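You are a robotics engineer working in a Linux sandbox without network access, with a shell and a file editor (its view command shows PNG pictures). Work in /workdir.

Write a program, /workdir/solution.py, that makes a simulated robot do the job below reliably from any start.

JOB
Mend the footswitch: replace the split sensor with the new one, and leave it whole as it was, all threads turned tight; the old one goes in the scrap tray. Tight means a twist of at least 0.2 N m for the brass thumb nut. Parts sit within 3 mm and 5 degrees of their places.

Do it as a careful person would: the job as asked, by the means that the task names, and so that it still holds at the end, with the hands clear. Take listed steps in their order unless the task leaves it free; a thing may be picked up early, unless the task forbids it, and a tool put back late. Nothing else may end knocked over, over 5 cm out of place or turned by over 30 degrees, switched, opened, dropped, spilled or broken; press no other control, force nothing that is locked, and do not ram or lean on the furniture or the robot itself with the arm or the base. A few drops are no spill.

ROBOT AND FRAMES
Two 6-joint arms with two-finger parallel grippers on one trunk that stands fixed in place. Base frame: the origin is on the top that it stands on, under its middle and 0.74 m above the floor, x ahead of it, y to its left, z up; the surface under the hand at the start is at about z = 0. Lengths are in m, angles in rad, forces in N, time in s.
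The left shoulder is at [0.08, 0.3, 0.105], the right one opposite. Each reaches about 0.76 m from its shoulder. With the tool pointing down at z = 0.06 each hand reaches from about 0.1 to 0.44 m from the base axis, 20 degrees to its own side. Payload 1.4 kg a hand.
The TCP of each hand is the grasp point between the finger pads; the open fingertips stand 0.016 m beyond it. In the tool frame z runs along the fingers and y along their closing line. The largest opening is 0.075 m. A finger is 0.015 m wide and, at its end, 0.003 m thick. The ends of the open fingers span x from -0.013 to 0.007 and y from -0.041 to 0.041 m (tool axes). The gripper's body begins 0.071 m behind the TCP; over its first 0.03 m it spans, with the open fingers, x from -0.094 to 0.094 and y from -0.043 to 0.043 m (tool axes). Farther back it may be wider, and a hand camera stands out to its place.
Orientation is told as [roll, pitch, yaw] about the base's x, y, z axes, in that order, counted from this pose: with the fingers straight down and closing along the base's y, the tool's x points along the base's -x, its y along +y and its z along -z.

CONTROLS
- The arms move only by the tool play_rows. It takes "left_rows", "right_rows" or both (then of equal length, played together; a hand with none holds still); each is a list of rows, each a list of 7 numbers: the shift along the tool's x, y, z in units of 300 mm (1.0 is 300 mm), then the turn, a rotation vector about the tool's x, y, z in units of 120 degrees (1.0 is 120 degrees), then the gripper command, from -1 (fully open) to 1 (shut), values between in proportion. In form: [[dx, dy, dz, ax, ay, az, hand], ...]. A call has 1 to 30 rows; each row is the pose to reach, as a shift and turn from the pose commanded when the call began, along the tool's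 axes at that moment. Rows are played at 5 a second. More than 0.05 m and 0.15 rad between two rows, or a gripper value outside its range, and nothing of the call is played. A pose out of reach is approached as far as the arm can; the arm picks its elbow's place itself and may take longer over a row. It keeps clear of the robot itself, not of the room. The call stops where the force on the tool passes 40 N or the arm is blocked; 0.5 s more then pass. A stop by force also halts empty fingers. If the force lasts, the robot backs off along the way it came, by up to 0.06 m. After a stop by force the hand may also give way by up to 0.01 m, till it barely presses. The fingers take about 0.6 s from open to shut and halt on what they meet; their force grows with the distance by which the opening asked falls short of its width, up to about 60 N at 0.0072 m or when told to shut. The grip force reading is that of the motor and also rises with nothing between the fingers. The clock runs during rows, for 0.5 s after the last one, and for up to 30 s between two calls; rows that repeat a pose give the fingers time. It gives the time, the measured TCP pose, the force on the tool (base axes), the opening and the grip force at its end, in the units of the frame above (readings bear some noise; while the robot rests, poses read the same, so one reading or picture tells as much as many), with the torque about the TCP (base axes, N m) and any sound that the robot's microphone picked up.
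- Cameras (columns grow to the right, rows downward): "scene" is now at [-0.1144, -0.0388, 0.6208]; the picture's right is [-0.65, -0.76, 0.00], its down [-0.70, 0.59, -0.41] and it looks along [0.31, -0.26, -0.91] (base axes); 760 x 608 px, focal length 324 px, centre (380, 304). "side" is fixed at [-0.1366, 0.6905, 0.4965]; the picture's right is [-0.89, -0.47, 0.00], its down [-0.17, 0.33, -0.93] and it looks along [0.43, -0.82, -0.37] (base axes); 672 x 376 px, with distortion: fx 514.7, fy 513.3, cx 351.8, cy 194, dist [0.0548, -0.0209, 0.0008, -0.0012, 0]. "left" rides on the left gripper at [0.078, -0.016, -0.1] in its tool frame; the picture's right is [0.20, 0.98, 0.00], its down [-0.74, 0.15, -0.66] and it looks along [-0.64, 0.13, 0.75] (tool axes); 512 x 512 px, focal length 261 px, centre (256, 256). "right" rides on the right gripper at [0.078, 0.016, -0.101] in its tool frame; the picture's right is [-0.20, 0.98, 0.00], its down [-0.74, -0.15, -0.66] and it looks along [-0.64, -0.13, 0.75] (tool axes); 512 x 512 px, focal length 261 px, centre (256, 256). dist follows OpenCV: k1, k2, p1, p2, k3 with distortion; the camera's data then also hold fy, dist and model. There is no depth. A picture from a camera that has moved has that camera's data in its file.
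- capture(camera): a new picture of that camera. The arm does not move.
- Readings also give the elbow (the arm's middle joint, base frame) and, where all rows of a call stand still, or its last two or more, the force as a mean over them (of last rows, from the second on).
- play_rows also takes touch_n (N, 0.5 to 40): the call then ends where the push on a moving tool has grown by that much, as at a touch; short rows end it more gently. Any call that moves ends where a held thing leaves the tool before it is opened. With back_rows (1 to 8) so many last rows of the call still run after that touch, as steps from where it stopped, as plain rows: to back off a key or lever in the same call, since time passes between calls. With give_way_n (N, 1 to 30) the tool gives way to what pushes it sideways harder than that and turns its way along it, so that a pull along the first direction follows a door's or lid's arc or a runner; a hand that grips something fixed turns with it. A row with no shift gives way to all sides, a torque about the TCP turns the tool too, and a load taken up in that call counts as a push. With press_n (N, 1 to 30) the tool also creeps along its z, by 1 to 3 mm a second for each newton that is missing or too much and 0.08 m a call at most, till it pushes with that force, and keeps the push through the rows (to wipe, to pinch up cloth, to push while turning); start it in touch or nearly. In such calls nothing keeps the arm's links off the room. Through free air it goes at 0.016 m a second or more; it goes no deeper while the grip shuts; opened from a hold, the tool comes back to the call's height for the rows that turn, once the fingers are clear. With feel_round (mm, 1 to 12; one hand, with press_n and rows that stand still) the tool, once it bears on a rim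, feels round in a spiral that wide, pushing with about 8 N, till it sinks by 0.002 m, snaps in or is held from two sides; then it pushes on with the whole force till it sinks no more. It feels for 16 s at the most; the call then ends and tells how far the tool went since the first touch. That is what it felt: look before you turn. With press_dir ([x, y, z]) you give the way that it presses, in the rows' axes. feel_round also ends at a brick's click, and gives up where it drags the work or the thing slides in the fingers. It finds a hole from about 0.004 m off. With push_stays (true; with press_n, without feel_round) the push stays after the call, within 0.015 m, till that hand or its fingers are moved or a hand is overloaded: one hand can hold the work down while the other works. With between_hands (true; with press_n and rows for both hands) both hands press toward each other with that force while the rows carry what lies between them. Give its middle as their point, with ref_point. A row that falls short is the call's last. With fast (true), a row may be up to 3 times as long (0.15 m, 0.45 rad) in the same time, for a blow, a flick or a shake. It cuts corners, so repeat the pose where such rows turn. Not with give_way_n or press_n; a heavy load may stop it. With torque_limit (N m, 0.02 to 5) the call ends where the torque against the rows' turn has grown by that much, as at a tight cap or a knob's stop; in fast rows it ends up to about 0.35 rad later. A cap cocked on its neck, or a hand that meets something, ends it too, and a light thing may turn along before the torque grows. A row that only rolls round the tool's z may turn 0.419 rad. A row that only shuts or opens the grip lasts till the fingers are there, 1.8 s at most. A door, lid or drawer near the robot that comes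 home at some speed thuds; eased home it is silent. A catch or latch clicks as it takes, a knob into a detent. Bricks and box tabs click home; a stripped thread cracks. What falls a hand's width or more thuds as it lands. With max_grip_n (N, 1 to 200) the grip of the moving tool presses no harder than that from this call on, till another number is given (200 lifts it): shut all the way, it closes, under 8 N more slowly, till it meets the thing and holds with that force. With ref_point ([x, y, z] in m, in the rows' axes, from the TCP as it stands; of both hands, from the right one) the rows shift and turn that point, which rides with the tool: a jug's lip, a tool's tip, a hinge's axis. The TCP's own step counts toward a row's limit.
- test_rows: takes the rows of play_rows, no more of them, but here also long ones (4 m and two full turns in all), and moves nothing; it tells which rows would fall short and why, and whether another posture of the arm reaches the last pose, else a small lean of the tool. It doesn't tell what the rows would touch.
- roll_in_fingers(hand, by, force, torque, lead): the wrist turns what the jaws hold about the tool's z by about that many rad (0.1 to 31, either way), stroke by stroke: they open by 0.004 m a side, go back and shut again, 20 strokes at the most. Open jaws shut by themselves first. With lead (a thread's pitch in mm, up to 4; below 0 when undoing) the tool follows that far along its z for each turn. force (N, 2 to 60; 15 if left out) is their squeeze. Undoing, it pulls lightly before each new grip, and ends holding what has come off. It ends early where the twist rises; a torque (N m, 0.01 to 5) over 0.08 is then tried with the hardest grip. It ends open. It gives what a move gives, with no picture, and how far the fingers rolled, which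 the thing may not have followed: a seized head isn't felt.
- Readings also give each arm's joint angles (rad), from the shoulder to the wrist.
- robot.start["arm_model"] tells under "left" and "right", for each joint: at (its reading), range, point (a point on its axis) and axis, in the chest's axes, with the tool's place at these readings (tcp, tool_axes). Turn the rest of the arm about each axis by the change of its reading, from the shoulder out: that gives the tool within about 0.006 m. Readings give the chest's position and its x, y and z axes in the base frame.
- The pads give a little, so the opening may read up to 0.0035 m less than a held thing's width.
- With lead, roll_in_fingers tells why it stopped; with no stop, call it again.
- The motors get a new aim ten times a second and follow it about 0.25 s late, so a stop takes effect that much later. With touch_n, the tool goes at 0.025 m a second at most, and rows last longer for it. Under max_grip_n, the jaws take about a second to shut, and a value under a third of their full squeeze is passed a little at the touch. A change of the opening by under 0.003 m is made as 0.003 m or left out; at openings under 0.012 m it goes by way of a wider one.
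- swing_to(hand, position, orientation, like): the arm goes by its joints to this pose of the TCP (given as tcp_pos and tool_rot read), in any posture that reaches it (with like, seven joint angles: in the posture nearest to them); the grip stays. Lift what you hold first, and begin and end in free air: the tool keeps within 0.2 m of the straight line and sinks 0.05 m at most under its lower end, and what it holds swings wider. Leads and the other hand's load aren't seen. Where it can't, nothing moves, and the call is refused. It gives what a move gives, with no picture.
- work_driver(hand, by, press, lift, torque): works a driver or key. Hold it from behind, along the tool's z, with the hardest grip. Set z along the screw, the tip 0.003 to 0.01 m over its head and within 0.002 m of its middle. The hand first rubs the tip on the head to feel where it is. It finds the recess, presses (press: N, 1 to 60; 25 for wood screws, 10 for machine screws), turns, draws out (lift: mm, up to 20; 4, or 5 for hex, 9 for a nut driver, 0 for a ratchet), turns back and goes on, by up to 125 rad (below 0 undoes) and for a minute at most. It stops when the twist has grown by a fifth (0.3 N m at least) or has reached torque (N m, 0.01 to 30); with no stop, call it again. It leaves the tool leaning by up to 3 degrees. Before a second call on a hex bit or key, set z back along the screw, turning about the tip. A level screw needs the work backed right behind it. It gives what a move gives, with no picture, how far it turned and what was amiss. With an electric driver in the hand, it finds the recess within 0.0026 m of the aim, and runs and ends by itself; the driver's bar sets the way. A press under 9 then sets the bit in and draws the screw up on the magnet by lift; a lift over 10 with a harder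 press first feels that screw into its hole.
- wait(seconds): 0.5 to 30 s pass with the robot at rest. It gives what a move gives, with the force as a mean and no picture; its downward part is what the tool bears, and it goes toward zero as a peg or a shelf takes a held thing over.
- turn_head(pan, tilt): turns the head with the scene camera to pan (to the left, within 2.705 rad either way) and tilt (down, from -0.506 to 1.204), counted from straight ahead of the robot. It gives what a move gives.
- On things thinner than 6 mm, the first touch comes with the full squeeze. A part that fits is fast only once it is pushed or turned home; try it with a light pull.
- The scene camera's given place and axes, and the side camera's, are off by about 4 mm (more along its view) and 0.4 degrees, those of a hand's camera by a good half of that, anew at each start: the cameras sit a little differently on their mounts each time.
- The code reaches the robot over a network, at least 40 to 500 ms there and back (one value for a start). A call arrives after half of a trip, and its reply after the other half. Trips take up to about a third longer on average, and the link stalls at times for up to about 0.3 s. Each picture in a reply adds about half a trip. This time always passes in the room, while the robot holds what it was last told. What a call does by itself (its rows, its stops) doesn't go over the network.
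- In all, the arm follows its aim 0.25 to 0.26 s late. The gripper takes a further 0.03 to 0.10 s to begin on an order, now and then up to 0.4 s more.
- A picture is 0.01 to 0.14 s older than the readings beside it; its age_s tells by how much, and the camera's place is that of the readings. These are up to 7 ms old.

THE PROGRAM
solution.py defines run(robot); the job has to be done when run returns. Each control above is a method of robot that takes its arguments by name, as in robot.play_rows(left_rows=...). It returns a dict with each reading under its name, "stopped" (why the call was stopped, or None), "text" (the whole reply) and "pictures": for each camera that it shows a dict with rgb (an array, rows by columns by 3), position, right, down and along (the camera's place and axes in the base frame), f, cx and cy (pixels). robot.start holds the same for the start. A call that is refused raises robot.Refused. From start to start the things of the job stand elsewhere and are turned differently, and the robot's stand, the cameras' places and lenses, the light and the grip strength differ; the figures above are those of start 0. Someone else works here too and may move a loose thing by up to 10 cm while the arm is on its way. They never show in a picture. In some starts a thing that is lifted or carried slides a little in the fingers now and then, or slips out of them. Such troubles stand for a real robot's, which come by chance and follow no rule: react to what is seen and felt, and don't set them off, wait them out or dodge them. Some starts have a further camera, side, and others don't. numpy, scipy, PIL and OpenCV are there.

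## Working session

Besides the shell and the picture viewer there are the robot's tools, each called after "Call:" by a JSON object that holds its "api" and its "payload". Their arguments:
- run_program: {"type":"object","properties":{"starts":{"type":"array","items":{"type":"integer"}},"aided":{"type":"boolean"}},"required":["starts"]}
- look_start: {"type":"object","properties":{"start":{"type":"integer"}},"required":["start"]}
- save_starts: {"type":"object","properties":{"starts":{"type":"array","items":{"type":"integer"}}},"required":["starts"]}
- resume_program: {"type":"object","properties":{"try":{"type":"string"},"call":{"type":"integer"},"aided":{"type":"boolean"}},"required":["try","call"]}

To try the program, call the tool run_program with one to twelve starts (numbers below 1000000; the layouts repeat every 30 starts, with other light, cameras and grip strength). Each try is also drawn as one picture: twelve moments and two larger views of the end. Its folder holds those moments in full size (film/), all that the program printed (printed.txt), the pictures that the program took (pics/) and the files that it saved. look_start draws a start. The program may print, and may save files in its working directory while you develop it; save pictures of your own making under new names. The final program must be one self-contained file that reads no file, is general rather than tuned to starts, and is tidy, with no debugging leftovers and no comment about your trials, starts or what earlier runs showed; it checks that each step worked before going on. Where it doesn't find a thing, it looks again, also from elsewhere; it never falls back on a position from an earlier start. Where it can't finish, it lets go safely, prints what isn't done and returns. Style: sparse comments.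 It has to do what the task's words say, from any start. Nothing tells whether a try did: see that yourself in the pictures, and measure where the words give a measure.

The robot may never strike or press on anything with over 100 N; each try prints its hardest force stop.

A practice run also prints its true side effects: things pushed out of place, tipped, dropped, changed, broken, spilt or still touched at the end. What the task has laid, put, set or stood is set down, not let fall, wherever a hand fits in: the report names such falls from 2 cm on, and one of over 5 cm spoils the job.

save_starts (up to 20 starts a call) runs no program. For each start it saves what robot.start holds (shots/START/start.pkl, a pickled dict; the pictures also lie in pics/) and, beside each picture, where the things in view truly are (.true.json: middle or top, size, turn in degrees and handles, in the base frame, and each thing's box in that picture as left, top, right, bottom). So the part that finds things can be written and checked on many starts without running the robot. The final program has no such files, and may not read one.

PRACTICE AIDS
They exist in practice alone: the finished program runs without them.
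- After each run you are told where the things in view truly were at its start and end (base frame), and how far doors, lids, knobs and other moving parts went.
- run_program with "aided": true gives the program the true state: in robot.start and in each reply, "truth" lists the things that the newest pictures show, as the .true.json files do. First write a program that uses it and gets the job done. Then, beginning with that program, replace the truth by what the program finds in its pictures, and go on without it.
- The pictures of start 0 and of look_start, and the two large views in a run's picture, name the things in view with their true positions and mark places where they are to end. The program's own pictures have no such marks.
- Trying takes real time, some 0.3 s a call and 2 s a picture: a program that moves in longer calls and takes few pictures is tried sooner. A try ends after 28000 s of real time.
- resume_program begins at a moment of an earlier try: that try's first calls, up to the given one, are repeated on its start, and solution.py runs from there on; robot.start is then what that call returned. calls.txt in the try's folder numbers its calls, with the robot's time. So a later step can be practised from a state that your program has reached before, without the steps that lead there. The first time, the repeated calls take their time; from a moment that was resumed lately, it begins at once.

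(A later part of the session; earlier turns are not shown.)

View /workdir/pics/a.png

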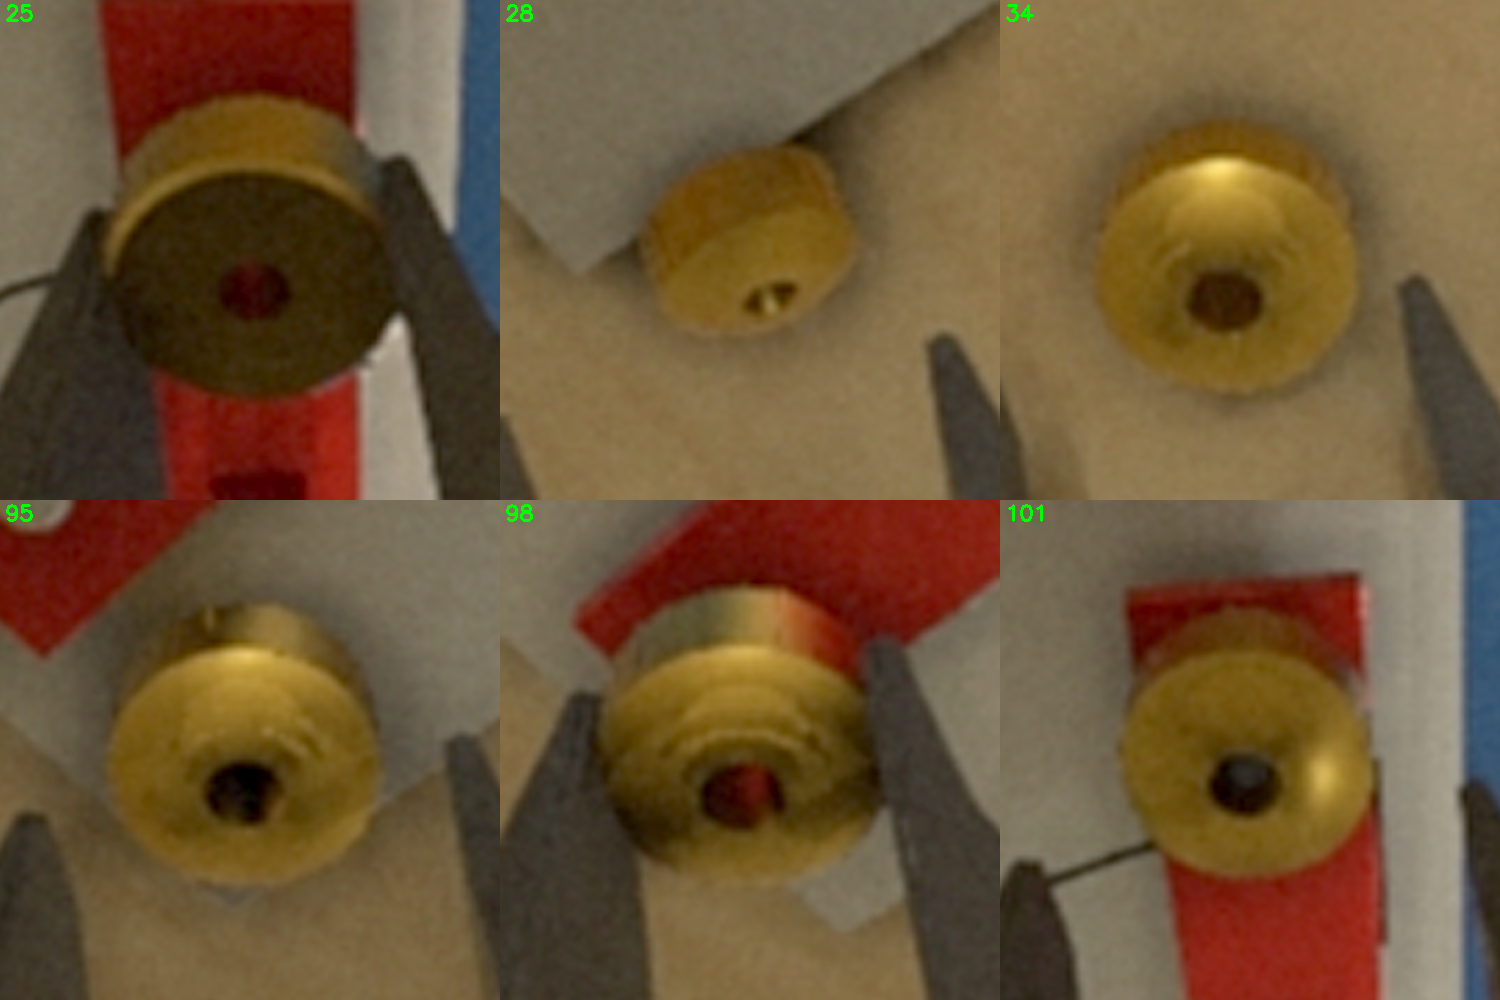

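```bash
cd /workdir; ls; wc -l src/*.py; cat build.sh; cat src/a_geo.py
```

```text
__pycache__
build.sh
buildx.sh
crop.py
dev
kv.py
lg.sh
mont.py
pics
rect.py
runs
shots
solution.py
src
src_v1
src_v2
src_v3
src_v4
start0
summ.py
   95 src/a_geo.py
  213 src/b_edges.py
   90 src/c_parts.py
  352 src/d_arm.py
   75 src/dev.py
  563 src/e_job.py
   18 src/x1.py
   25 src/x2.py
   31 src/x3.py
   57 src/x4.py
   24 src/x5.py
   41 src/x6.py
   13 src/x7.py
   26 src/x8.py
   15 src/x9.py
 1638 total
#!/bin/bash
# usage: build.sh [RUN CHECKPOINT|- -] [STOP]
cd /workdir
if [ -n "$1" ] && [ "$1" != - ]; then R="('$1','$2')"; grep "checkpoint $2 " runs/$1/log.txt; else R=None; fi
{ cat src/a_geo.py src/b_edges.py src/c_parts.py src/d_arm.py src/dev.py; echo "RESUME = $R; STOP = '$3'"; cat src/e_job.py; } > solution.py
python3 -m py_compile solution.py; date
import contextlib
import copy
import itertools

import cv2
import numpy as np
from scipy.linalg import block_diag
from scipy.ndimage import gaussian_filter1d, map_coordinates
from scipy.spatial.transform import Rotation

inv = np.linalg.inv
norm = np.linalg.norm
DOWN = np.diag([-1.0, 1.0, -1.0])


class Trouble(Exception):
    """A step could not be done."""


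class Mishap(Trouble):
    """A step went wrong, but can be begun again."""


# ---------------------------------------------------------------- poses

def pose(turn=None, at=(0, 0, 0)):
    T = np.eye(4)
    if turn is not None:
        T[:3, :3] = turn
    T[:3, 3] = at
    return T


def shift(x=0.0, y=0.0, z=0.0):
    return pose(None, (x, y, z))


def rodrigues(vector):
    return cv2.Rodrigues(np.array(vector, float))[0]


def level(x, y, z, yaw=0.0):
    return pose(rodrigues([0, 0, yaw]), (x, y, z))


def downward(x, y, z, yaw=0.0):
    return level(x, y, z, yaw) @ pose(DOWN)


def twist(x):
    return pose(rodrigues(x[3:]), x[:3])


def untwist(T):
    return np.r_[T[:3, 3], Rotation.from_matrix(T[:3, :3]).as_rotvec()]


def apply(T, points):
    return np.asarray(points) @ T[:3, :3].T + T[:3, 3]


def heading(T):
    """Yaw of an upright part or of a tool that points down."""
    return np.arctan2(-T[0, 1], T[1, 1])


def wrap(angle, period=2 * np.pi):
    return (angle + period / 2) % period - period / 2


def aligned(T, other):
    """T, turned end for end if that brings its heading nearer to the other's."""
    return T @ level(0, 0, 0, np.pi * (abs(wrap(heading(T) - heading(other))) > np.pi / 2))


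def lean(T):
    return np.arccos(min(1.0, abs(T[2, 2])))


def flattened(T, z):
    return level(T[0, 3], T[1, 3], z, heading(T))


def raised(T, z):
    return shift(z=z - T[2, 3]) @ T


def apart(A, B):
    return norm(A[:2, 3] - B[:2, 3])


def gap(solids, points):
    """How far points lie outside of boxes, each given by the pose of its foot, half its width and length, and its height."""
    return np.min([(abs(apply(inv(T), points) - (0, 0, height / 2)) - (x, y, height / 2)).max(-1)
                   for T, (x, y, height) in solids], axis=0)
```

```bash
cd /workdir; cat src/b_edges.py
```

```text
# ---------------------------------------------------------------- pictures

def ramp(value, low, high):
    return np.clip((value - low) / (high - low), 0, 1)


COLOURS = {
    "blue": lambda r, g, b: ramp(b / r, 1.1, 1.5) * ramp(b / g, 1.05, 1.2),
    "red": lambda r, g, b: ramp(r / g, 1.7, 2.6) * ramp(g / b, 0.75, 0.95),
    "yellow": lambda r, g, b: ramp(g / b, 1.9, 2.7) * ramp(g / r, 0.45, 0.6),
    "green": lambda r, g, b: ramp(g / r, 0.86, 0.96) * ramp(g / np.sqrt(r * b), 1.13, 1.22) * ramp(g / b, 1.15, 1.3)}


class Picture:
    """A camera picture with the colour channels in which the parts' edges show."""

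    def __init__(self, data):
        self.f = data["f"]
        self.centre = np.array([data["cx"], data["cy"]]) - 0.5
        axes = np.array([data["right"], data["down"], data["along"]]).T
        self.pose = pose(Rotation.from_matrix(axes).as_matrix(), data["position"])
        self.rgb = np.asarray(data["rgb"], np.float32)
        self.size = np.array(self.rgb.shape[1::-1])
        self.hidden = np.zeros(self.rgb.shape[:2], np.uint8)
        r, g, b = self.planes = cv2.split(self.rgb)
        total = r + g + b + 20
        blue = ((b - r) / total > 0.1).astype(np.uint8)
        patch = cv2.morphologyEx(blue, cv2.MORPH_CLOSE, np.ones((13, 13), np.uint8))
        self.channel = {
            "blue": b - r, "patch": cv2.GaussianBlur(patch * np.float32(100), (0, 0), 1),
            "bluish": 300 * (b - r) / total, "reddish": 300 * (r - g) / total, "greenish": 300 * (g - r) / total,
            "yellowish": 300 * (g - b) / total, "light": total / 3, "dark": -self.rgb.max(2)}

    def project(self, T, points):
        v = apply(T, points)
        return v[..., :2] / np.maximum(v[..., 2:], 1e-3) * self.f + self.centre

    def sample(self, image, u):
        return map_coordinates(image, [u[..., 1], u[..., 0]], order=1, mode="nearest")

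    def shows(self, u):
        inside = ((u > 3) & (u < self.size - 4)).all(-1)
        return inside & (self.sample(self.hidden, u) == 0)

    def cover(self, T, points, margin=5):
        """Marks the outline of these points as hidden."""
        if apply(T, points)[:, 2].min() < 0.01:
            return
        hull = cv2.convexHull(np.clip(self.project(T, points), -2000, 2000).astype(np.int32))
        cv2.fillPoly(self.hidden, [hull], 255)
        cv2.polylines(self.hidden, [hull], True, 255, margin)

    def top_view(self, points, colour):
        """How much each of these places shows of a colour, and whether it is in view."""
        u = self.project(inv(self.pose), points)
        r, g, b = (self.sample(image, u) + 5 for image in self.planes)
        seen = self.shows(u)
        return COLOURS[colour](r, g, b) * seen, seen

    def find_edges(self, T, edges, reach):
        """Looks across each point of an outline for its edge: model points, pixels, normals."""
        points, along, reach = edges.points, edges.along, reach * edges.span
        if edges.side:
            outward = np.cross(along, [0, 0, 1])
            facing = ((inv(T)[:3, 3] - points) * outward).sum(1) * edges.side > 0
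            points, along = points[facing], along[facing]
        u = self.project(T, points)
        seen = self.shows(u)
        points, u = points[seen], u[seen]
        t = self.project(T, points + 1e-4 * along[seen]) - u
        t /= norm(t, axis=1, keepdims=True) + 1e-12
        n = np.c_[-t[:, 1], t[:, 0]]
        s = np.arange(-reach - 3, reach + 3.01, 0.5)
        grid = u[:, None] + s[None, :, None] * n[:, None]

        def fall(image):
            profile = sum(self.sample(image, grid + k * t[:, None]) for k in (-1, 0, 1)) / 3
            return -2 * gaussian_filter1d(profile, 1.4, axis=1, order=1)

        rows = np.arange(len(u))
        slope = change = norm([fall(image) for image in self.planes], axis=0)
        if edges.channel != "any":
            slope = fall(self.channel[edges.channel])
        best = np.argmax(slope[:, 6:-6] * (1 - 0.3 * (s[6:-6] / reach) ** 2), 1) + 6
        strong = (slope[rows, best] > edges.contrast) & (slope[rows, best] >= np.maximum(slope[rows, best - 1], slope[rows, best + 1]))
        if edges.channel.endswith("ish"):
            # Blur shifts the edge of a colour ratio towards its darker side.
            slope = change
            best = np.argmax(change * (abs(s - s[best, None]) <= 2) * (1 - 0.1 * (s - s[best, None]) ** 2), 1)
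        a, b, c = (slope[rows, best + k] for k in (-1, 0, 1))
        offset = s[best] + 0.5 * np.clip(0.5 * (a - c) / np.minimum(a - 2 * b + c, -1e-6), -1, 1)
        found = u + offset[:, None] * n
        good = strong & self.shows(found)
        return points[good], found[good], n[good], len(u)

    def matches(self, T, edges):
        """How many points of an outline lie on an edge."""
        points, pixels, normals, _ = self.find_edges(T, edges, 2)
        return (abs(((self.project(T, points) - pixels) * normals).sum(1)) < 0.7).sum()


class Edges:
    """Points on an outline that has more of a colour channel to its left than to its right.

    With side 1 only the stretch that faces the camera counts, with -1 the one turned away.
    An edge that cannot be mistaken is looked for span times as far as others.
    """

    def __init__(self, corners, channel, contrast=5, side=0, step=0.003, closed=True, span=1):
        corners = np.array(corners, float)
        points, along = [], []
        for a, b in zip(corners, np.roll(corners, -1, 0) if closed else corners[1:]):
            count = max(1, round(norm((b - a) / step)))
            points += [a + (b - a) * (k + 0.5) / count for k in range(count)]
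            along += [(b - a) / norm(b - a)] * count
        self.points, self.along = np.array(points), np.array(along)
        self.channel, self.contrast, self.side, self.span = channel, contrast, side, span

    def seen_from(self, eye, solids):
        """The outline without the points that these solids hide."""
        rays = self.points[:, None] + (eye - self.points)[:, None] * np.linspace(0, 0.7, 60)[:, None]
        return self.only(gap(solids, rays).min(1) > 0.0015)

    def only(self, chosen):
        part = copy.copy(self)
        part.points, part.along = self.points[chosen], self.along[chosen]
        return part


def rectangle(x0, x1, y0, y1, z):
    return [(x0, y0, z), (x1, y0, z), (x1, y1, z), (x0, y1, z)]


def circle(radius, z, count=40, x=0.0, y=0.0):
    a = np.arange(count) * 2 * np.pi / count
    radius /= np.cos(np.pi / count)
    return np.c_[x + radius * np.cos(a), y + radius * np.sin(a), np.full(count, z)]


def silhouette(outline, height, channel, contrast=8, **options):
    """The edges of an upright solid on this outline: its top's far ones and its foot's near ones."""
    return [Edges(np.add(outline, (0, 0, height)), channel, contrast, side=-1, **options),
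            Edges(outline, channel, contrast, side=1, **options)]


def fit(picture, place, spread, stages, start=None):
    """Fits outlines to a picture.

    place(x) is the part's pose in the camera for the unknowns x, whose prior covariance is spread;
    stages lists (outlines, reach in pixels). Gives x, its covariance, and how many points
    lie on an edge and how many were in view.
    """
    prior = inv(spread)
    x = np.zeros(len(prior)) if start is None else np.array(start, float)
    for outlines, reach in stages:
        found = [picture.find_edges(place(x), edges, reach) for edges in outlines]
        points, pixels, normals = (np.concatenate([f[k] for f in found]) for k in range(3))
        scale = max(0.4, reach / 4)

        def miss(x):
            return ((picture.project(place(x), points) - pixels) * normals).sum(1)

        r = miss(x)
        J = np.array([(miss(x + 1e-5 * d) - r) / 1e-5 for d in np.eye(len(x))]).T
        for k in range(5):
            weight = 1 / (1 + (r / (scale * (3 if k == 0 else 1))) ** 2) ** 2 / (2 * scale) ** 2
            information = J.T @ (J * weight[:, None]) + prior
            x = x - np.linalg.solve(information, J.T @ (weight * r) + prior @ x)
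            r = miss(x)
    return x, inv(information), int((abs(r) < 0.7).sum()), sum(f[3] for f in found)


def refine(picture, T, loose, stages):
    """A part's pose, fitted from T, which is off by about loose along and about its axes."""
    view = inv(picture.pose) @ T
    x, _, good, seen = fit(picture, lambda x: view @ twist(x), np.diag(np.maximum(loose, 1e-6) ** 2), stages)
    note("  refine", T @ twist(x), good, seen)  # dev
    return T @ twist(x), good / max(seen, 12)


def spot(picture, part, around, radius, yaws=None):
    """Where a part's colours fit best within radius of a place: its pose, and about the share of it that shows."""
    cell = 0.002 if radius < 0.2 else 0.004 if part.size[1] > 0.09 else 0.003
    half = int((max(part.size[:2]) + 0.025) / cell)
    count = int(radius / cell) + half
    x, y = np.meshgrid(*[np.arange(-count, count + 1) * cell] * 2, indexing="ij")
    near = (np.hypot(x, y) <= radius) * (1 - np.minimum(np.hypot(x, y), 0.1))
    kx, ky = (v[count - half:count + half + 1, count - half:count + half + 1] for v in (x, y))
    maps = []
    for colour, (_, _, z), _ in part.patches:
        points = np.stack([x, y, np.full_like(x, z)], -1) + around
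        maps.append(np.array(picture.top_view(points, colour), np.float32))
    best, found = 0, None
    for yaw in part.yaws if yaws is None else yaws:
        u, v = kx * np.cos(yaw) + ky * np.sin(yaw), ky * np.cos(yaw) - kx * np.sin(yaw)
        score, area = 0, 0
        for (shown, seen), (_, middle, sizes) in zip(maps, part.patches):
            if len(sizes) == 1:
                outside = np.hypot(u, v) - sizes[0]
            else:
                outside = np.maximum(abs(u - middle[0]) - sizes[0], abs(v - middle[1]) - sizes[1])
            inside = ramp(outside, cell / 2, -cell / 2)
            around_it = ramp(outside, 0.005, 0.014) * (outside < 0.022)
            weight = 1.2 * inside + 0.3 * ramp(outside, 0.012, -0.004) - 0.5 * around_it
            score = score + cv2.filter2D(shown, -1, weight) - cv2.filter2D(seen, -1, 0.5 * inside)
            area += inside.sum()
        k = np.unravel_index(np.argmax(score * near), score.shape)
        if score[k] / area > best:
            best, found = score[k] / area, level(x[k] + around[0], y[k] + around[1], around[2], yaw)
    note("  spot", part.name, found, round(best, 2))  # dev
    return found, best
```

```bash
cd /workdir; cat src/c_parts.py
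```

```text
# ---------------------------------------------------------------- the parts, in their own frames

class Part:
    """A part with its origin under its middle and its length along y.

    size is half its width, half its length and its height; a patch is a colour, a middle and half sizes.
    The hand takes it with the TCP at grasp and its camera towards y; there the part is width wide,
    and the fingers are told to shut to squeeze.
    """

    def __init__(self, name, size, patches, edges=(), rough=None, boxes=None, grasp=(0, 0, 0), width=0, squeeze=0,
                 turn=np.pi):
        self.name, self.size, self.patches, self.width, self.squeeze = name, size, patches, width, squeeze
        self.boxes = boxes or [size]
        self.edges, self.rough = list(edges), list(edges if rough is None else rough)
        self.hold = downward(*grasp, -np.pi / 2)
        self.round = not turn
        self.offsets = (0,) if self.round else [y - grasp[1] for y in (grasp[1], 0.025, -0.025, 0.045, -0.045)]
        self.yaws = [0.0] if self.round else np.arange(0, turn, np.radians(4))
        self.corners = np.array([(x, y, z) for x in (-1, 1) for y in (-1, 1) for z in (0, 1)]) * size
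        self.ends = np.array([(0, size[1], 0), (0, -size[1], 0)]) * (not self.round)

    def stages(self, *reaches):
        return [(self.rough if reach > 3 else self.edges, reach) for reach in reaches]


STUDS = (0.097, -0.097)
PLATE_TOP, SEAT, CRADLE_TOP, BAR_REST, NUT_REST, NUT_FREE, STUD_TOP = 0.0102, 0.011, 0.019, 0.027, 0.032, 0.0385, 0.043
TRAY_FLOOR, CARRY, PITCH = 0.004, 0.048, 0.001
OPEN, CLEAR, HARD = 0.075, 0.038, 0.0185
NUT_GRASP, THREAD_END, HEIGHT_DOUBT, TIGHT = 0.02, 0.038, 0.0015, 0.36

LABEL = rectangle(-0.0509, -0.025, -0.1199, 0.1199, 0.0115)
MOUNT = Part(
    "mount", (0.055, 0.13, 0.04),
    [("blue", (-0.038, 0, 0.0115), (0.013, 0.12)), ("red", (0, 0, 0.033), (0.013, 0.112))],
    edges=[Edges(LABEL, "blue", 6, step=(0.0015, 0.003, 1)),
           Edges(rectangle(-0.0549, 0.0549, -0.1299, 0.1299, PLATE_TOP), "bluish", 3, side=-1),
           Edges(rectangle(0.0322, 0.0498, -0.0139, 0.0139, 0.0201), "light", 5, step=(0.0012, 0.002, 1))],
    turn=2 * np.pi)
BARE_MOUNT = Part("mount", MOUNT.size, MOUNT.patches[:1])
LABEL_PATCH = Edges(LABEL, "patch", 10)

NUT_TOP = [Edges(circle(0.00335, 0.014, 16), "dark", 2), Edges(circle(0.0125, 0.014), "dark", 3, side=1)]
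NUTS = [Part(
    name, (0.0132, 0.0132, 0.014), [("yellow", (0, 0, 0.009), (0.0132,))],
    edges=NUT_TOP + silhouette(circle(0.013, 0.0016), 0.0124, "any", 6),
    rough=NUT_TOP + silhouette(circle(0.013, 0.0016), 0.0124, "yellowish", 3),
    grasp=(0, 0, NUT_GRASP), width=0.0264, squeeze=0.0232, turn=0) for name in ("left nut", "right nut")]
STUDS_OF = dict(zip(NUTS, STUDS))

BAR = Part(
    "bar", (0.013, 0.112, 0.019), [("red", (0, 0, 0.005), (0.013, 0.112))],
    edges=silhouette(rectangle(-0.0129, 0.0129, -0.1119, 0.1119, 0), 0.005, "reddish")
    + [edges for y in STUDS for edges in silhouette(circle(0.0039, 0, 20, y=y)[::-1], 0.005, "reddish", 5)],
    boxes=[(0.013, 0.112, 0.005), (0.006, 0.05, 0.019)], grasp=(0, 0.028, 0.0255), width=0.012, squeeze=0.005)

NEW = Part(
    "new sensor", (0.01, 0.075, 0.016), [("blue", (0, 0, 0.012), (0.01, 0.0665))],
    edges=[edges for s in (1, -1) for edges in (
        Edges([(0.01 * s, -0.064 * s, 0.016), (0.01 * s, 0.064 * s, 0.016)], "bluish", 8, side=-1, closed=False),
        Edges([(0.009 * s, 0.0665 * s, 0.016), (-0.009 * s, 0.0665 * s, 0.016)], "blue", 6, step=0.001, closed=False, span=2))],
    grasp=(0, 0, 0.0195), width=0.02, squeeze=0.015)

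OLD = Part(
    "split sensor", (0.01, 0.075, 0.016), [("green", (0, y, 0.015), (0.01, 0.0035)) for y in (0.07, -0.07)],
    edges=[Edges(rectangle(-0.01, 0.01, y - 0.0035, y + 0.0035, 0.016), "greenish", 3, step=0.001) for y in (0.07, -0.07)],
    grasp=(0, 0, 0.0195), width=0.02, squeeze=0.015)

TRAY = Part("tray", (0.05, 0.1, 0.028), [("yellow", (0, 0, 0.024), (0.05, 0.1))])

# The mount's plate, cradle, junction box and studs.
FIXTURES = [(shift(), (0.055, 0.13, 0.0115)), (shift(), (0.0145, 0.105, CRADLE_TOP)), (shift(0.041), (0.009, 0.014, 0.02)),
            *[(shift(0, y), (0.003, 0.003, STUD_TOP)) for y in STUDS]]

FINGER = np.array([(-0.0571, 0.0028, -0.04), (-0.0095, 0, 0.0139), (0.0047, 0, 0.0157),
                   (0.0047, 0.003, 0.0157), (0.0045, 0.0079, -0.0109), (0.0046, 0.0184, -0.036)])
HAND_BODY = [(x, y, z) for x in (-0.085, 0.012) for y in (-0.06, 0.06) for z in (-0.066, -0.1)]


def finger_outline(width, side):
    return (FINGER + [0, width / 2, 0]) * [1, side, 1]


def finger_points(width):
    return np.array([(x, side * (width / 2 + y), 0.016 - back)
                     for back in np.arange(0, 0.046, 0.005) for side in (1, -1) for y in (0, 0.003 + 0.22 * back)
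                     for x in np.linspace(-0.008 - 0.88 * back, 0.005, 6)])
```

```bash
cd /workdir; cat src/d_arm.py; cat src/dev.py
```

```text
# ---------------------------------------------------------------- an arm with its camera

class Arm:
    """One arm. Poses are true ones in the mount's frame; the joints' errors are learnt by eye."""

    FRICTION = np.array([0.0055, 0.007, 0.007, 0.004, 0.005, 0.0055])
    PLAY = np.array([0.003, 0.002, 0.002, 0.003, 0.003, 0.003])

    def __init__(self, robot, hand, things):
        self.robot, self.hand, self.things, self.mount = robot, hand, things, np.eye(4)
        model = robot.start["arm_model"][hand]
        chest = np.array(robot.start["chest position"])
        self.moving = [i for i, axis in enumerate(model["axis"]) if any(axis)]
        self.home, self.limits, self.points, self.axes = (
            np.array(model[key], float)[self.moving] for key in ("at", "range", "point", "axis"))
        self.points += chest
        self.axes /= norm(self.axes, axis=1, keepdims=True)
        self.tool = pose(Rotation.from_matrix(np.array(model["tool_axes"]).T).as_matrix(), model["tcp"] + chest)
        self.read(robot.start)
        self.aim = self.q.copy()
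        self.opening, self.load, self.held = OPEN, None, None
        self.woken = self.sighted = False
        self.eye = inv(self.fk(self.q)) @ Picture(robot.start["pictures"][hand]).pose
        # Unknowns: six joint offsets, the mount's x, y and yaw, and six joints' play at present.
        self.errors = np.zeros(15)
        self.spread = np.diag(np.r_[[0.04] * 6, 0.01, 0.01, 0.03, self.PLAY] ** 2)
        self.seen_at = self.q.copy()

    def fk(self, q, jacobian=False):
        T, axes, points = np.eye(4), [], []
        for axis, point, angle in zip(self.axes, self.points, q - self.home):
            axes.append(T[:3, :3] @ axis)
            points.append(apply(T, point))
            R = rodrigues(axis * angle)
            T = T @ pose(R, point - R @ point)
        T = T @ self.tool
        if jacobian:
            return T, np.c_[np.cross(axes, T[:3, 3] - points), axes].T
        return T

    def ik(self, T, q):
        """Joint angles near q for a pose in the base frame, or None."""
        for _ in range(40):
            now, J = self.fk(q, True)
            miss = np.r_[T[:3, 3] - now[:3, 3], untwist(pose(T[:3, :3] @ now[:3, :3].T))[3:]]
            if abs(miss).max() < 2e-6:
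                return q
            step = np.linalg.solve(J.T @ J + 1e-6 * np.eye(6), J.T @ miss)
            q = q + step / max(1, abs(step).max() / 0.4)
        return None

    def read(self, reply):
        self.reply = reply
        turn = Rotation.from_euler("xyz", reply[self.hand + "_tool_rot"]).as_matrix() @ DOWN
        rough = np.array(reply[self.hand + "_joint angles"])[self.moving]
        q = self.ik(pose(turn, reply[self.hand + "_tcp_pos"]), rough)
        self.q = rough if q is None else q
        self.width = reply[self.hand + "_width"]
        return reply

    def base(self, errors=None):
        """The mount's frame in the base frame."""
        e = self.errors if errors is None else errors
        return self.mount @ level(e[6], e[7], 0, e[8])

    def where(self, q=None, errors=None):
        e = self.errors if errors is None else errors
        return inv(self.base(e)) @ self.fk((self.q if q is None else q) + e[:6] + e[9:])

    def joints_for(self, T, margin=0.03):
        """The readings at which the tool truly is at T, or None if it is out of reach."""
        T = self.base() @ T
        out = self.outward(T[:3, 3] - 0.044 * T[:3, 0])
        azimuth = np.arctan2(out[1], out[0])
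        roll = wrap(heading(T) - azimuth) * np.sign(self.axes[5, 2])
        q = self.ik(T, np.array([azimuth * self.axes[0, 2], 0.3, 1.6, 1.2, 1.57, roll]))
        if q is None:
            return None
        q = q - self.errors[:6] - self.errors[9:]
        return q if (q > self.limits[:, 0] + margin).all() and (q < self.limits[:, 1] - margin).all() else None

    def play(self, path, widths=None, **options):
        """Commands these joint angles, one row for each, with one opening or one for each row."""
        widths = np.broadcast_to(self.opening if widths is None else widths, len(path))
        origin = inv(self.fk(self.aim))
        steps = [untwist(origin @ self.fk(q)) for q in path]
        rows = [np.r_[s[:3] / 0.3, s[3:] / np.radians(120), 1 - 2 * w / OPEN].tolist() for s, w in zip(steps, widths)]
        reply = self.read(self.robot.play_rows(**{self.hand + "_rows": rows}, **options))
        self.aim, self.opening = path[-1].copy(), widths[-1]
        halted = reply["stopped"] or any("out of reach" in key for key in reply)
        note("play", self, len(rows), options)  # dev
        if halted:
            self.restart()
        if self.load and not self.grips():
            raise Mishap("the %s slipped out" % self.load.name)
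        if halted:
            raise Mishap("the %s arm was stopped" % self.hand)

    def restart(self):
        """After a stop the commanded pose is unknown, so the arm is told to be where it is."""
        self.aim = self.q.copy()
        with contextlib.suppress(self.robot.Refused):
            self.read(self.robot.swing_to(
                hand=self.hand, position=self.reply[self.hand + "_tcp_pos"],
                orientation=self.reply[self.hand + "_tool_rot"], like=self.reply[self.hand + "_joint angles"]))
            note("play", self, 0, "restart")  # dev

    def against_friction(self, path, insist=False):
        """Leads each joint by its friction in the way that it last has to go; with insist, by its lag if that is more."""
        led, at, way = [], self.q, np.zeros(6)
        for q in path:
            moves = abs(q - at) > 0.0015
            way, at = np.where(moves, np.sign(q - at), way), np.where(moves, q, at)
            led.append(q + way * np.clip(insist * way * (self.aim - self.q), self.FRICTION, 0.02))
        return led

    def move(self, T, opening=None, pace=0.03, insist=False):
        """Moves to the true pose T by at most pace a row, in a straight line unless that passes the arm's foot."""
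        goal = self.joints_for(T, margin=-0.06)
        if goal is None:
            raise Mishap("a pose is out of the %s arm's reach" % self.hand)
        a, b = self.fk(self.aim), self.fk(goal)
        turn = (goal - self.aim)[[0, 5]] @ np.sign(self.axes[[0, 5], 2])
        turn += wrap(heading(b) - heading(a) - turn)
        tilt = untwist(inv(level(0, 0, 0, turn) @ a) @ b)[3:]
        count = int(np.ceil(max(1, norm(b[:3, 3] - a[:3, 3]) / pace, (abs(turn) + norm(tilt)) / 0.12)))
        nearest = min(norm(self.outward(a[:3, 3])), norm(self.outward(b[:3, 3])), 0.18)
        path, q = [], self.aim
        for s in np.arange(1, count + 1) / count:
            R = rodrigues([0, 0, s * turn]) @ a[:3, :3] @ rodrigues(s * tilt)
            point = a[:3, 3] + s * (b[:3, 3] - a[:3, 3])
            point[:2] += self.outward(point) * max(0, nearest / norm(self.outward(point)) - 1)
            q = self.ik(pose(R, point), q)
            if q is None:
                raise Mishap("a path is out of the %s arm's reach" % self.hand)
            q = np.clip(q, self.limits[:, 0] + 0.01, self.limits[:, 1] - 0.01)
            path.append(q)
        path = self.against_friction(path, insist)
        for k in range(0, count, 28):
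            self.play(path[k:k + 28], opening)

    def travel(self, T, opening=None):
        """Goes to T over whatever stands on the mount."""
        now = self.where()
        if apart(now, T) > 0.008 or abs(wrap(heading(now) - heading(T))) > 0.15:
            height = 0.078
            if self.load:
                height = CARRY + now[2, 3] - apply(now @ self.held, self.load.ends)[:, 2].min()
            self.rise(height)
            if T[2, 3] < height - 0.003:
                self.move(raised(T, height), opening)
        self.move(T, opening, pace=0.03 if apart(self.where(), T) > 0.008 else 0.015)

    def hover(self, T, opening=None):
        """Goes to T, over the mount, and makes sure of it by a look."""
        for _ in range(3):
            self.travel(T, opening)
            picture = self.look()
            if picture.mounted and apart(self.where(), T) < 0.008:
                return picture
        raise Mishap("the %s hand has lost sight of the footswitch" % self.hand)

    def rise(self, height=0.08):
        now = self.where()
        if now[2, 3] < height - 0.003:
            self.move(raised(now, height), pace=0.012)

    def outward(self, point):
        """The level way from the arm's foot to a point of the base frame."""
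        return point[:2] - self.points[0, :2]

    def reaches(self, T):
        """Whether the hand gets to T, and over it, and keeps clear of the arm's foot."""
        tool = self.base() @ T
        out = self.outward(tool[:3, 3])
        turn = abs(wrap(heading(tool) - np.arctan2(out[1], out[0])))
        if norm(out) < 0.128 + 0.016 * turn or norm(self.outward((tool @ self.eye)[:3, 3])) < 0.096:
            return False
        return all(self.joints_for(raised(T, z), margin=0.06) is not None for z in (T[2, 3], 0.08))

    def rest_pose(self, radius=0.22):
        """The hand drawn in towards its shoulder, on the side away from the other arm."""
        x, y, _ = self.points[0]
        azimuth = np.sign(y) * 0.3
        return inv(self.base()) @ downward(x + radius * np.cos(azimuth), y + radius * np.sin(azimuth), 0.125, azimuth)

    def yaw_range(self, y):
        """How far the hand can be turned either way over the stud at y."""
        out = self.outward(apply(self.base(), [0, y, 0]))
        middle = np.arctan2(out[1], out[0]) - heading(self.base())
        ends = []
        for way in (-1, 1):
            turn = 1.0
            while turn < 2.2 and self.joints_for(downward(0, y, 0.055, middle + way * (turn + 0.05)), 0.05) is not None:
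                turn += 0.05
            ends.append(middle + way * turn)
        return ends

    def arc(self, y, z0, z1, yaw0, yaw1, rate=0.42):
        """Joint angles that turn the hand about the stud at y, easing in and out."""
        count = int(np.ceil(abs(yaw1 - yaw0) / rate)) + 1
        steps = np.minimum(1, np.minimum(np.arange(count) + 1, count - np.arange(count)) / 2)
        path = [self.joints_for(downward(0, y, z0 + s * (z1 - z0), yaw0 + s * (yaw1 - yaw0)), margin=0.02)
                for s in np.cumsum(steps) / steps.sum()]
        if any(q is None for q in path):
            raise Mishap("the %s hand cannot turn there" % self.hand)
        return path

    def way_back(self, y, z, yaw0, yaw1):
        """Joint angles that turn the open hand back round a nut, hopping over the bar."""
        high = z + 0.0035
        return self.arc(y, z, high, yaw0, yaw0) + self.arc(y, high, high, yaw0, yaw1) + self.arc(y, high, z, yaw1, yaw1)

    def stroke(self, y, z0, z1, yaw0, yaw1, squeeze, back=True, rate=0.42):
        """Grips a nut and turns it; with back, lets go and turns the hand back."""
        path = self.arc(y, z0, z1, yaw0, yaw1, rate)
        count = len(path)
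        path = self.against_friction(path + (self.way_back(y, z1, yaw1, yaw0) if back else []))
        path = [self.aim] + path[:count] + [path[count - 1]] * 2 * back + path[count:]
        self.play(path, [squeeze if k <= count + 1 else CLEAR for k in range(len(path))], fast=True)
        if apart(self.where(), shift(0, y)) > 0.007 or (back and abs(self.twist()) > 0.35):
            raise Mishap("the %s hand caught on something" % self.hand)

    def twist(self):
        return self.reply[self.hand + "_ft_torque"][2]

    def pull(self):
        return -self.reply[self.hand + "_wrist_force"][2]

    def grip(self, opening):
        self.play([self.aim], opening)

    def grips(self):
        return self.reply[self.hand + "_gripper_force"] > 4 and self.width > self.opening + 0.0007

    def take(self, part, T):
        """Notes that the shut fingers hold a part that lay at T."""
        if not self.grips() or abs(self.width + 0.0015 - part.width) > 0.0028:
            raise Mishap("the fingers missed the %s" % part.name)
        picture = self.look()
        lay = inv(self.where() @ inv(part.hold)) @ T
        held = inv(part.hold) @ twist([0, lay[1, 3], lay[2, 3], np.arctan2(-lay[1, 2], lay[2, 2]), 0, 0])
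        self.load, self.held = part, inv(self.where()) @ aligned(self.where() @ held, self.things[part])
        return self.see_load(picture, (0.001, 0.002, 0.0003, 0.003, 0.003, 0) if part.round else
                             (0.001, 0.002, 0.001, 0.01, 0.01, 0.01))

    def see_load(self, picture, loose=(0.0005, 0.001, 0.0001, 0.001, 0.001, 0.002)):
        """Measures how the part lies in the fingers, and gives its pose. While it is carried it may have slid."""
        part, tool = self.load, self.where()
        T, share = refine(picture, tool @ self.held, loose, part.stages(5, 3, 2, 2))
        if T[2, 3] > CARRY - 0.006:
            slid, better = refine(picture, tool @ self.held, (0.001, 0.003 if part.round else 0.005, 0.004, 0.04, 0.01, 0.01),
                                  part.stages(14, 9, 5, 3, 2, 2))
            if better > share + 0.15:
                T, share = slid, better
        if share > 0.35:
            self.held = inv(tool) @ T
        note("  held", inv(part.hold @ self.held), round(share, 2), tool @ self.held)  # dev
        return tool @ self.held

    def let_go(self):
        """Opens the fingers and gives the place of what they held."""
        part, T = self.load, self.where() @ self.held
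        self.load = None
        self.grip(part.width + 0.013)
        return T

    def snap(self):
        picture = Picture(self.robot.capture(camera=self.hand)["pictures"][self.hand])
        to_camera = inv(self.eye)
        picture.pose = self.where() @ self.eye
        picture.cover(to_camera, HAND_BODY)
        for side in (1, -1):
            corners = finger_outline(self.width, side)
            picture.cover(to_camera, corners[:5])
            root = corners[5] + [0, 0.02 * side, -0.03]
            picture.cover(to_camera, [corners[0], corners[4], corners[5], root, root - [0, 0.035 * side, 0]])
        return picture

    def calibrate_eye(self):
        """Finds the camera's true place on the hand from the outline of the open fingers."""
        picture = Picture(self.robot.capture(camera=self.hand)["pictures"][self.hand])
        outlines = [Edges(finger_outline(self.width, side)[::-side], "dark", 3, step=0.002, closed=False)
                    for side in (1, -1)]
        x, _, good, seen = fit(picture, lambda x: inv(self.eye @ twist(x)), np.diag(np.repeat([0.003, 0.003], 3) ** 2),
                               [(outlines, reach) for reach in (14, 9, 5, 3, 2, 2)])
        note("eye", x, good, seen)  # dev
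        if good > 0.5 * seen:
            self.eye = self.eye @ twist(x)
        return good > 0.5 * seen

    def learn(self, picture, stages, T=np.eye(4), loose=(0,) * 6, moved=None):
        """Corrects the arm's errors by a part that lies within loose of T. Gives the part's pose, or None.

        moved is the mount's rough pose, if it is not where it was thought to be.
        """
        start = np.zeros(21)
        if moved is not None:
            start[6:9] = *moved[:2, 3], heading(moved)
        turned = abs(self.q - self.seen_at)
        drift = np.r_[[0.004 * norm(turned)] * 6, [0.0002 + norm(start[6:8]) + 0.2 * abs(start[8])] * 3,
                      self.PLAY * (0.3 + np.minimum(1, turned / 0.006))]
        drift[8] *= 4
        spread = block_diag(self.spread + np.diag(drift ** 2), np.diag(np.maximum(loose, 1e-6) ** 2))

        def place(x):
            return inv(self.where(errors=self.errors + x[:15]) @ self.eye) @ T @ twist(x[15:])

        # Few edges tell the place along the mount, so the fit is begun from three.
        fits = [fit(picture, place, spread, stages, start + along * np.eye(21)[7]) for along in (0, 0.006, -0.006)]
        x, spread, good, seen = max(fits, key=lambda f: f[2] - 0.3 * f[0] @ np.linalg.solve(spread, f[0]))
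        note("sight", self, x[:15], good, seen)  # dev
        across = sum(picture.matches(place(x), edges.only(abs(edges.along[:, 0]) > 0.9)) for edges in stages[-1][0])
        if good < max(40, 0.4 * seen) or (moved is not None and (good < 0.55 * seen or across < 12)):
            return None
        self.errors += x[:15]
        self.spread, self.seen_at = spread[:15, :15], self.q.copy()
        picture.pose = self.where() @ self.eye
        return T @ twist(x[15:])

    def solids(self, but=None):
        """The parts of the job as boxes, where they are thought to be."""
        places = {**self.things, self.load: self.where() @ self.held} if self.load else self.things
        return [(T, box) for part, T in places.items() if T is not None and part not in (but, TRAY) for box in part.boxes]

    def look(self):
        """Takes a picture and, where it shows the mount, corrects the arm's errors by it."""
        picture = self.snap()
        hidden = picture.hidden.copy()
        if self.load:
            picture.cover(inv(self.eye) @ self.held, self.load.corners, 3)

        def sight(*reaches, moved=None):
            eye = apply(inv(shift() if moved is None else moved), picture.pose[:3, 3])
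            patch, label, plate, box = (edges.seen_from(eye, self.solids()) for edges in (LABEL_PATCH, *MOUNT.edges))
            stages = [([patch, box][:1 + (reach <= 10)], reach) for reach in reaches]
            stages += [([label, box], 6)] + [([label, plate, box], reach) for reach in (3, 2, 2)]
            return self.learn(picture, stages, moved=moved) is not None

        if norm(self.q - self.seen_at) > 0.5:
            picture.mounted = self.sighted and (sight(16, 10) or sight() or sight(40, 25, 15, 10))
        else:
            picture.mounted = self.sighted and (sight() or sight(16, 10) or sight(40, 25, 15, 10))
        if not picture.mounted:
            T, share = spot(picture, BARE_MOUNT, (0, 0, 0), 0.13, np.radians(np.arange(-44, 45, 4)))
            picture.mounted = share > 0.25 and sight(40, 25, 15, 10, moved=T)
        self.sighted |= picture.mounted
        picture.hidden = hidden
        keep(self, picture)  # dev
        return picture

import pickle, os
np.set_printoptions(precision=2, suppress=True, linewidth=200)
KEPT = []
import builtins
_log = open('log.txt', 'w')
def print(*a):
    builtins.print(*a, file=_log, flush=True)
    if str(a[0]).startswith(('MISHAP', 'Stopped', 'The hands')): builtins.print(*a)
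def fmt(T):
    e = Rotation.from_matrix(T[:3, :3] @ (DOWN if T[2, 2] < 0 else np.eye(3))).as_euler('xyz')
    return '[%.1f %.1f %.1f|%.1f %.1f %.1f]' % (*(T[:3, 3] * 1000), *np.degrees(e))
def note(kind, *a):
    if kind == 'MISHAP':
        import traceback; print('MISHAP', *a); print(traceback.format_exc()[-500:])
    elif kind == 'play':
        s = a[0]; r = s.reply
        print('  %.0fs play' % r['time'], s.hand[0], a[1], a[2] or '', fmt(s.where()), 'aim-q', ((s.aim - s.q) * 1000).round(), 'w%.1f' % (s.width * 1000), 'F', r[s.hand + '_wrist_force'], 'M', r[s.hand + '_ft_torque'][2], 'G', r[s.hand + '_gripper_force'], r['stopped'] or '', extra(r))
    elif kind == 'sight':
        s = a[0]; print('  sight', fmt(s.where(errors=s.errors + a[1])), 'was', fmt(s.where()), a[2:])
    else:
        print(kind, *[fmt(x) if isinstance(x, np.ndarray) and x.shape == (4, 4) else x * 1000 if isinstance(x, np.ndarray) else x for x in a])
def extra(r):
    return [l for l in r['text'].split('\n') if not l.startswith(('time', 'left_', 'right_', 'chest', 'head pan', 'left joints allow', 'right joints allow'))] or ''
def keep(arm, picture):
    n = len(KEPT); KEPT.append(n)
    os.makedirs('k', exist_ok=True)
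    pickle.dump(dict(rgb=picture.rgb.astype(np.uint8), pose=picture.pose, eye=arm.eye, q=arm.q, width=arm.width, errors=arm.errors.copy(), hand=arm.hand, time=arm.reply['time'], mounted=picture.mounted, hidden=picture.hidden, f=picture.f, truth=getattr(arm.robot, 'last_truth', None), base=arm.base(), at={p.name: T for p, T in arm.things.items()}, held=arm.held, load=arm.load and arm.load.name), open('k%03d.pkl' % n, 'wb'))
    print('  pic', n, truths(arm))
def truths(arm):
    out = []
    for t in getattr(arm.robot, 'last_truth', []):
        if t['name'] in ('sensor', 'split sensor', 'red pressure bar', 'brass thumb nut', 'sensor mount') and (t['foot_top_z'][1] > 0.05 or t['tilt']):
            out.append('%s %s yaw %s tilt %s z %s' % (t['name'], t['centre'], t['yaw'], t['tilt'], t['foot_top_z']))
    return '; '.join(out)
def truth(robot, reply, name):
    return [t for t in reply['truth'] if t['name'] == name]

class Counting:
    def __init__(self, robot, n=0):
        self._r, self.n = robot, n
    def __getattr__(self, name):
        a = getattr(self._r, name)
        if not callable(a) or name == 'Refused':
            return a
        def f(**k):
            self.n += 1
            r = a(**k)
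            if 'truth' in r: self.last_truth = r['truth']
            return r
        return f
import time as _time
_T0 = _time.time()
SHORT = dict(zip(["find the footswitch", "take off the left nut", "take off the right nut", "take off the bar", "scrap the split sensor", "fit the new sensor", "put back the bar", "put back and tighten the left nut", "put back and tighten the right nut"], "survey undo0 undo1 baroff scrap new baron nut0 nut1".split()))
def checkpoint(job, name):
    name = SHORT.get(name, name)
    arms = [{k: v for k, v in a.__dict__.items() if k not in ('robot', 'things')} for a in job.arms]
    for a in arms: a['load'] = a['load'] and a['load'].name
    for a in arms: a['reply'] = {k: v for k, v in a['reply'].items() if k != 'pictures'}
    pickle.dump(({p.name: T for p, T in job.at.items()}, job.head, arms, job.robot.n), open('cp_%s.pkl' % name, 'wb'))
    print('=== checkpoint', name, 'call', job.robot.n, 'sim', max(a['reply']['time'] for a in arms), 'real %.0f' % (_time.time() - _T0))
    return name == STOP
def restore(robot, path):
    at, head, arms, n = pickle.load(open(path, 'rb'))
    parts = {p.name: p for p in (*NUTS, BAR, NEW, OLD, TRAY)}
    job = Job.__new__(Job); job.robot = Counting(robot, n); job.arms = []; job.head = head
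    job.at = {parts[k]: T for k, T in at.items()}
    for a in arms:
        arm = Arm.__new__(Arm); arm.__dict__.update(a); arm.robot = job.robot; arm.things = job.at; arm.load = parts.get(a['load']); job.arms.append(arm)
    job.arm = job.arms[0]
    return job
def dev_begin(job, robot, steps):
    if RESUME:
        return restore(robot, '/workdir/runs/%s/cp_%s.pkl' % RESUME), steps[[SHORT[s[0]] for s in steps].index(RESUME[1]) + 1:]
    return Job(Counting(robot)), steps
```

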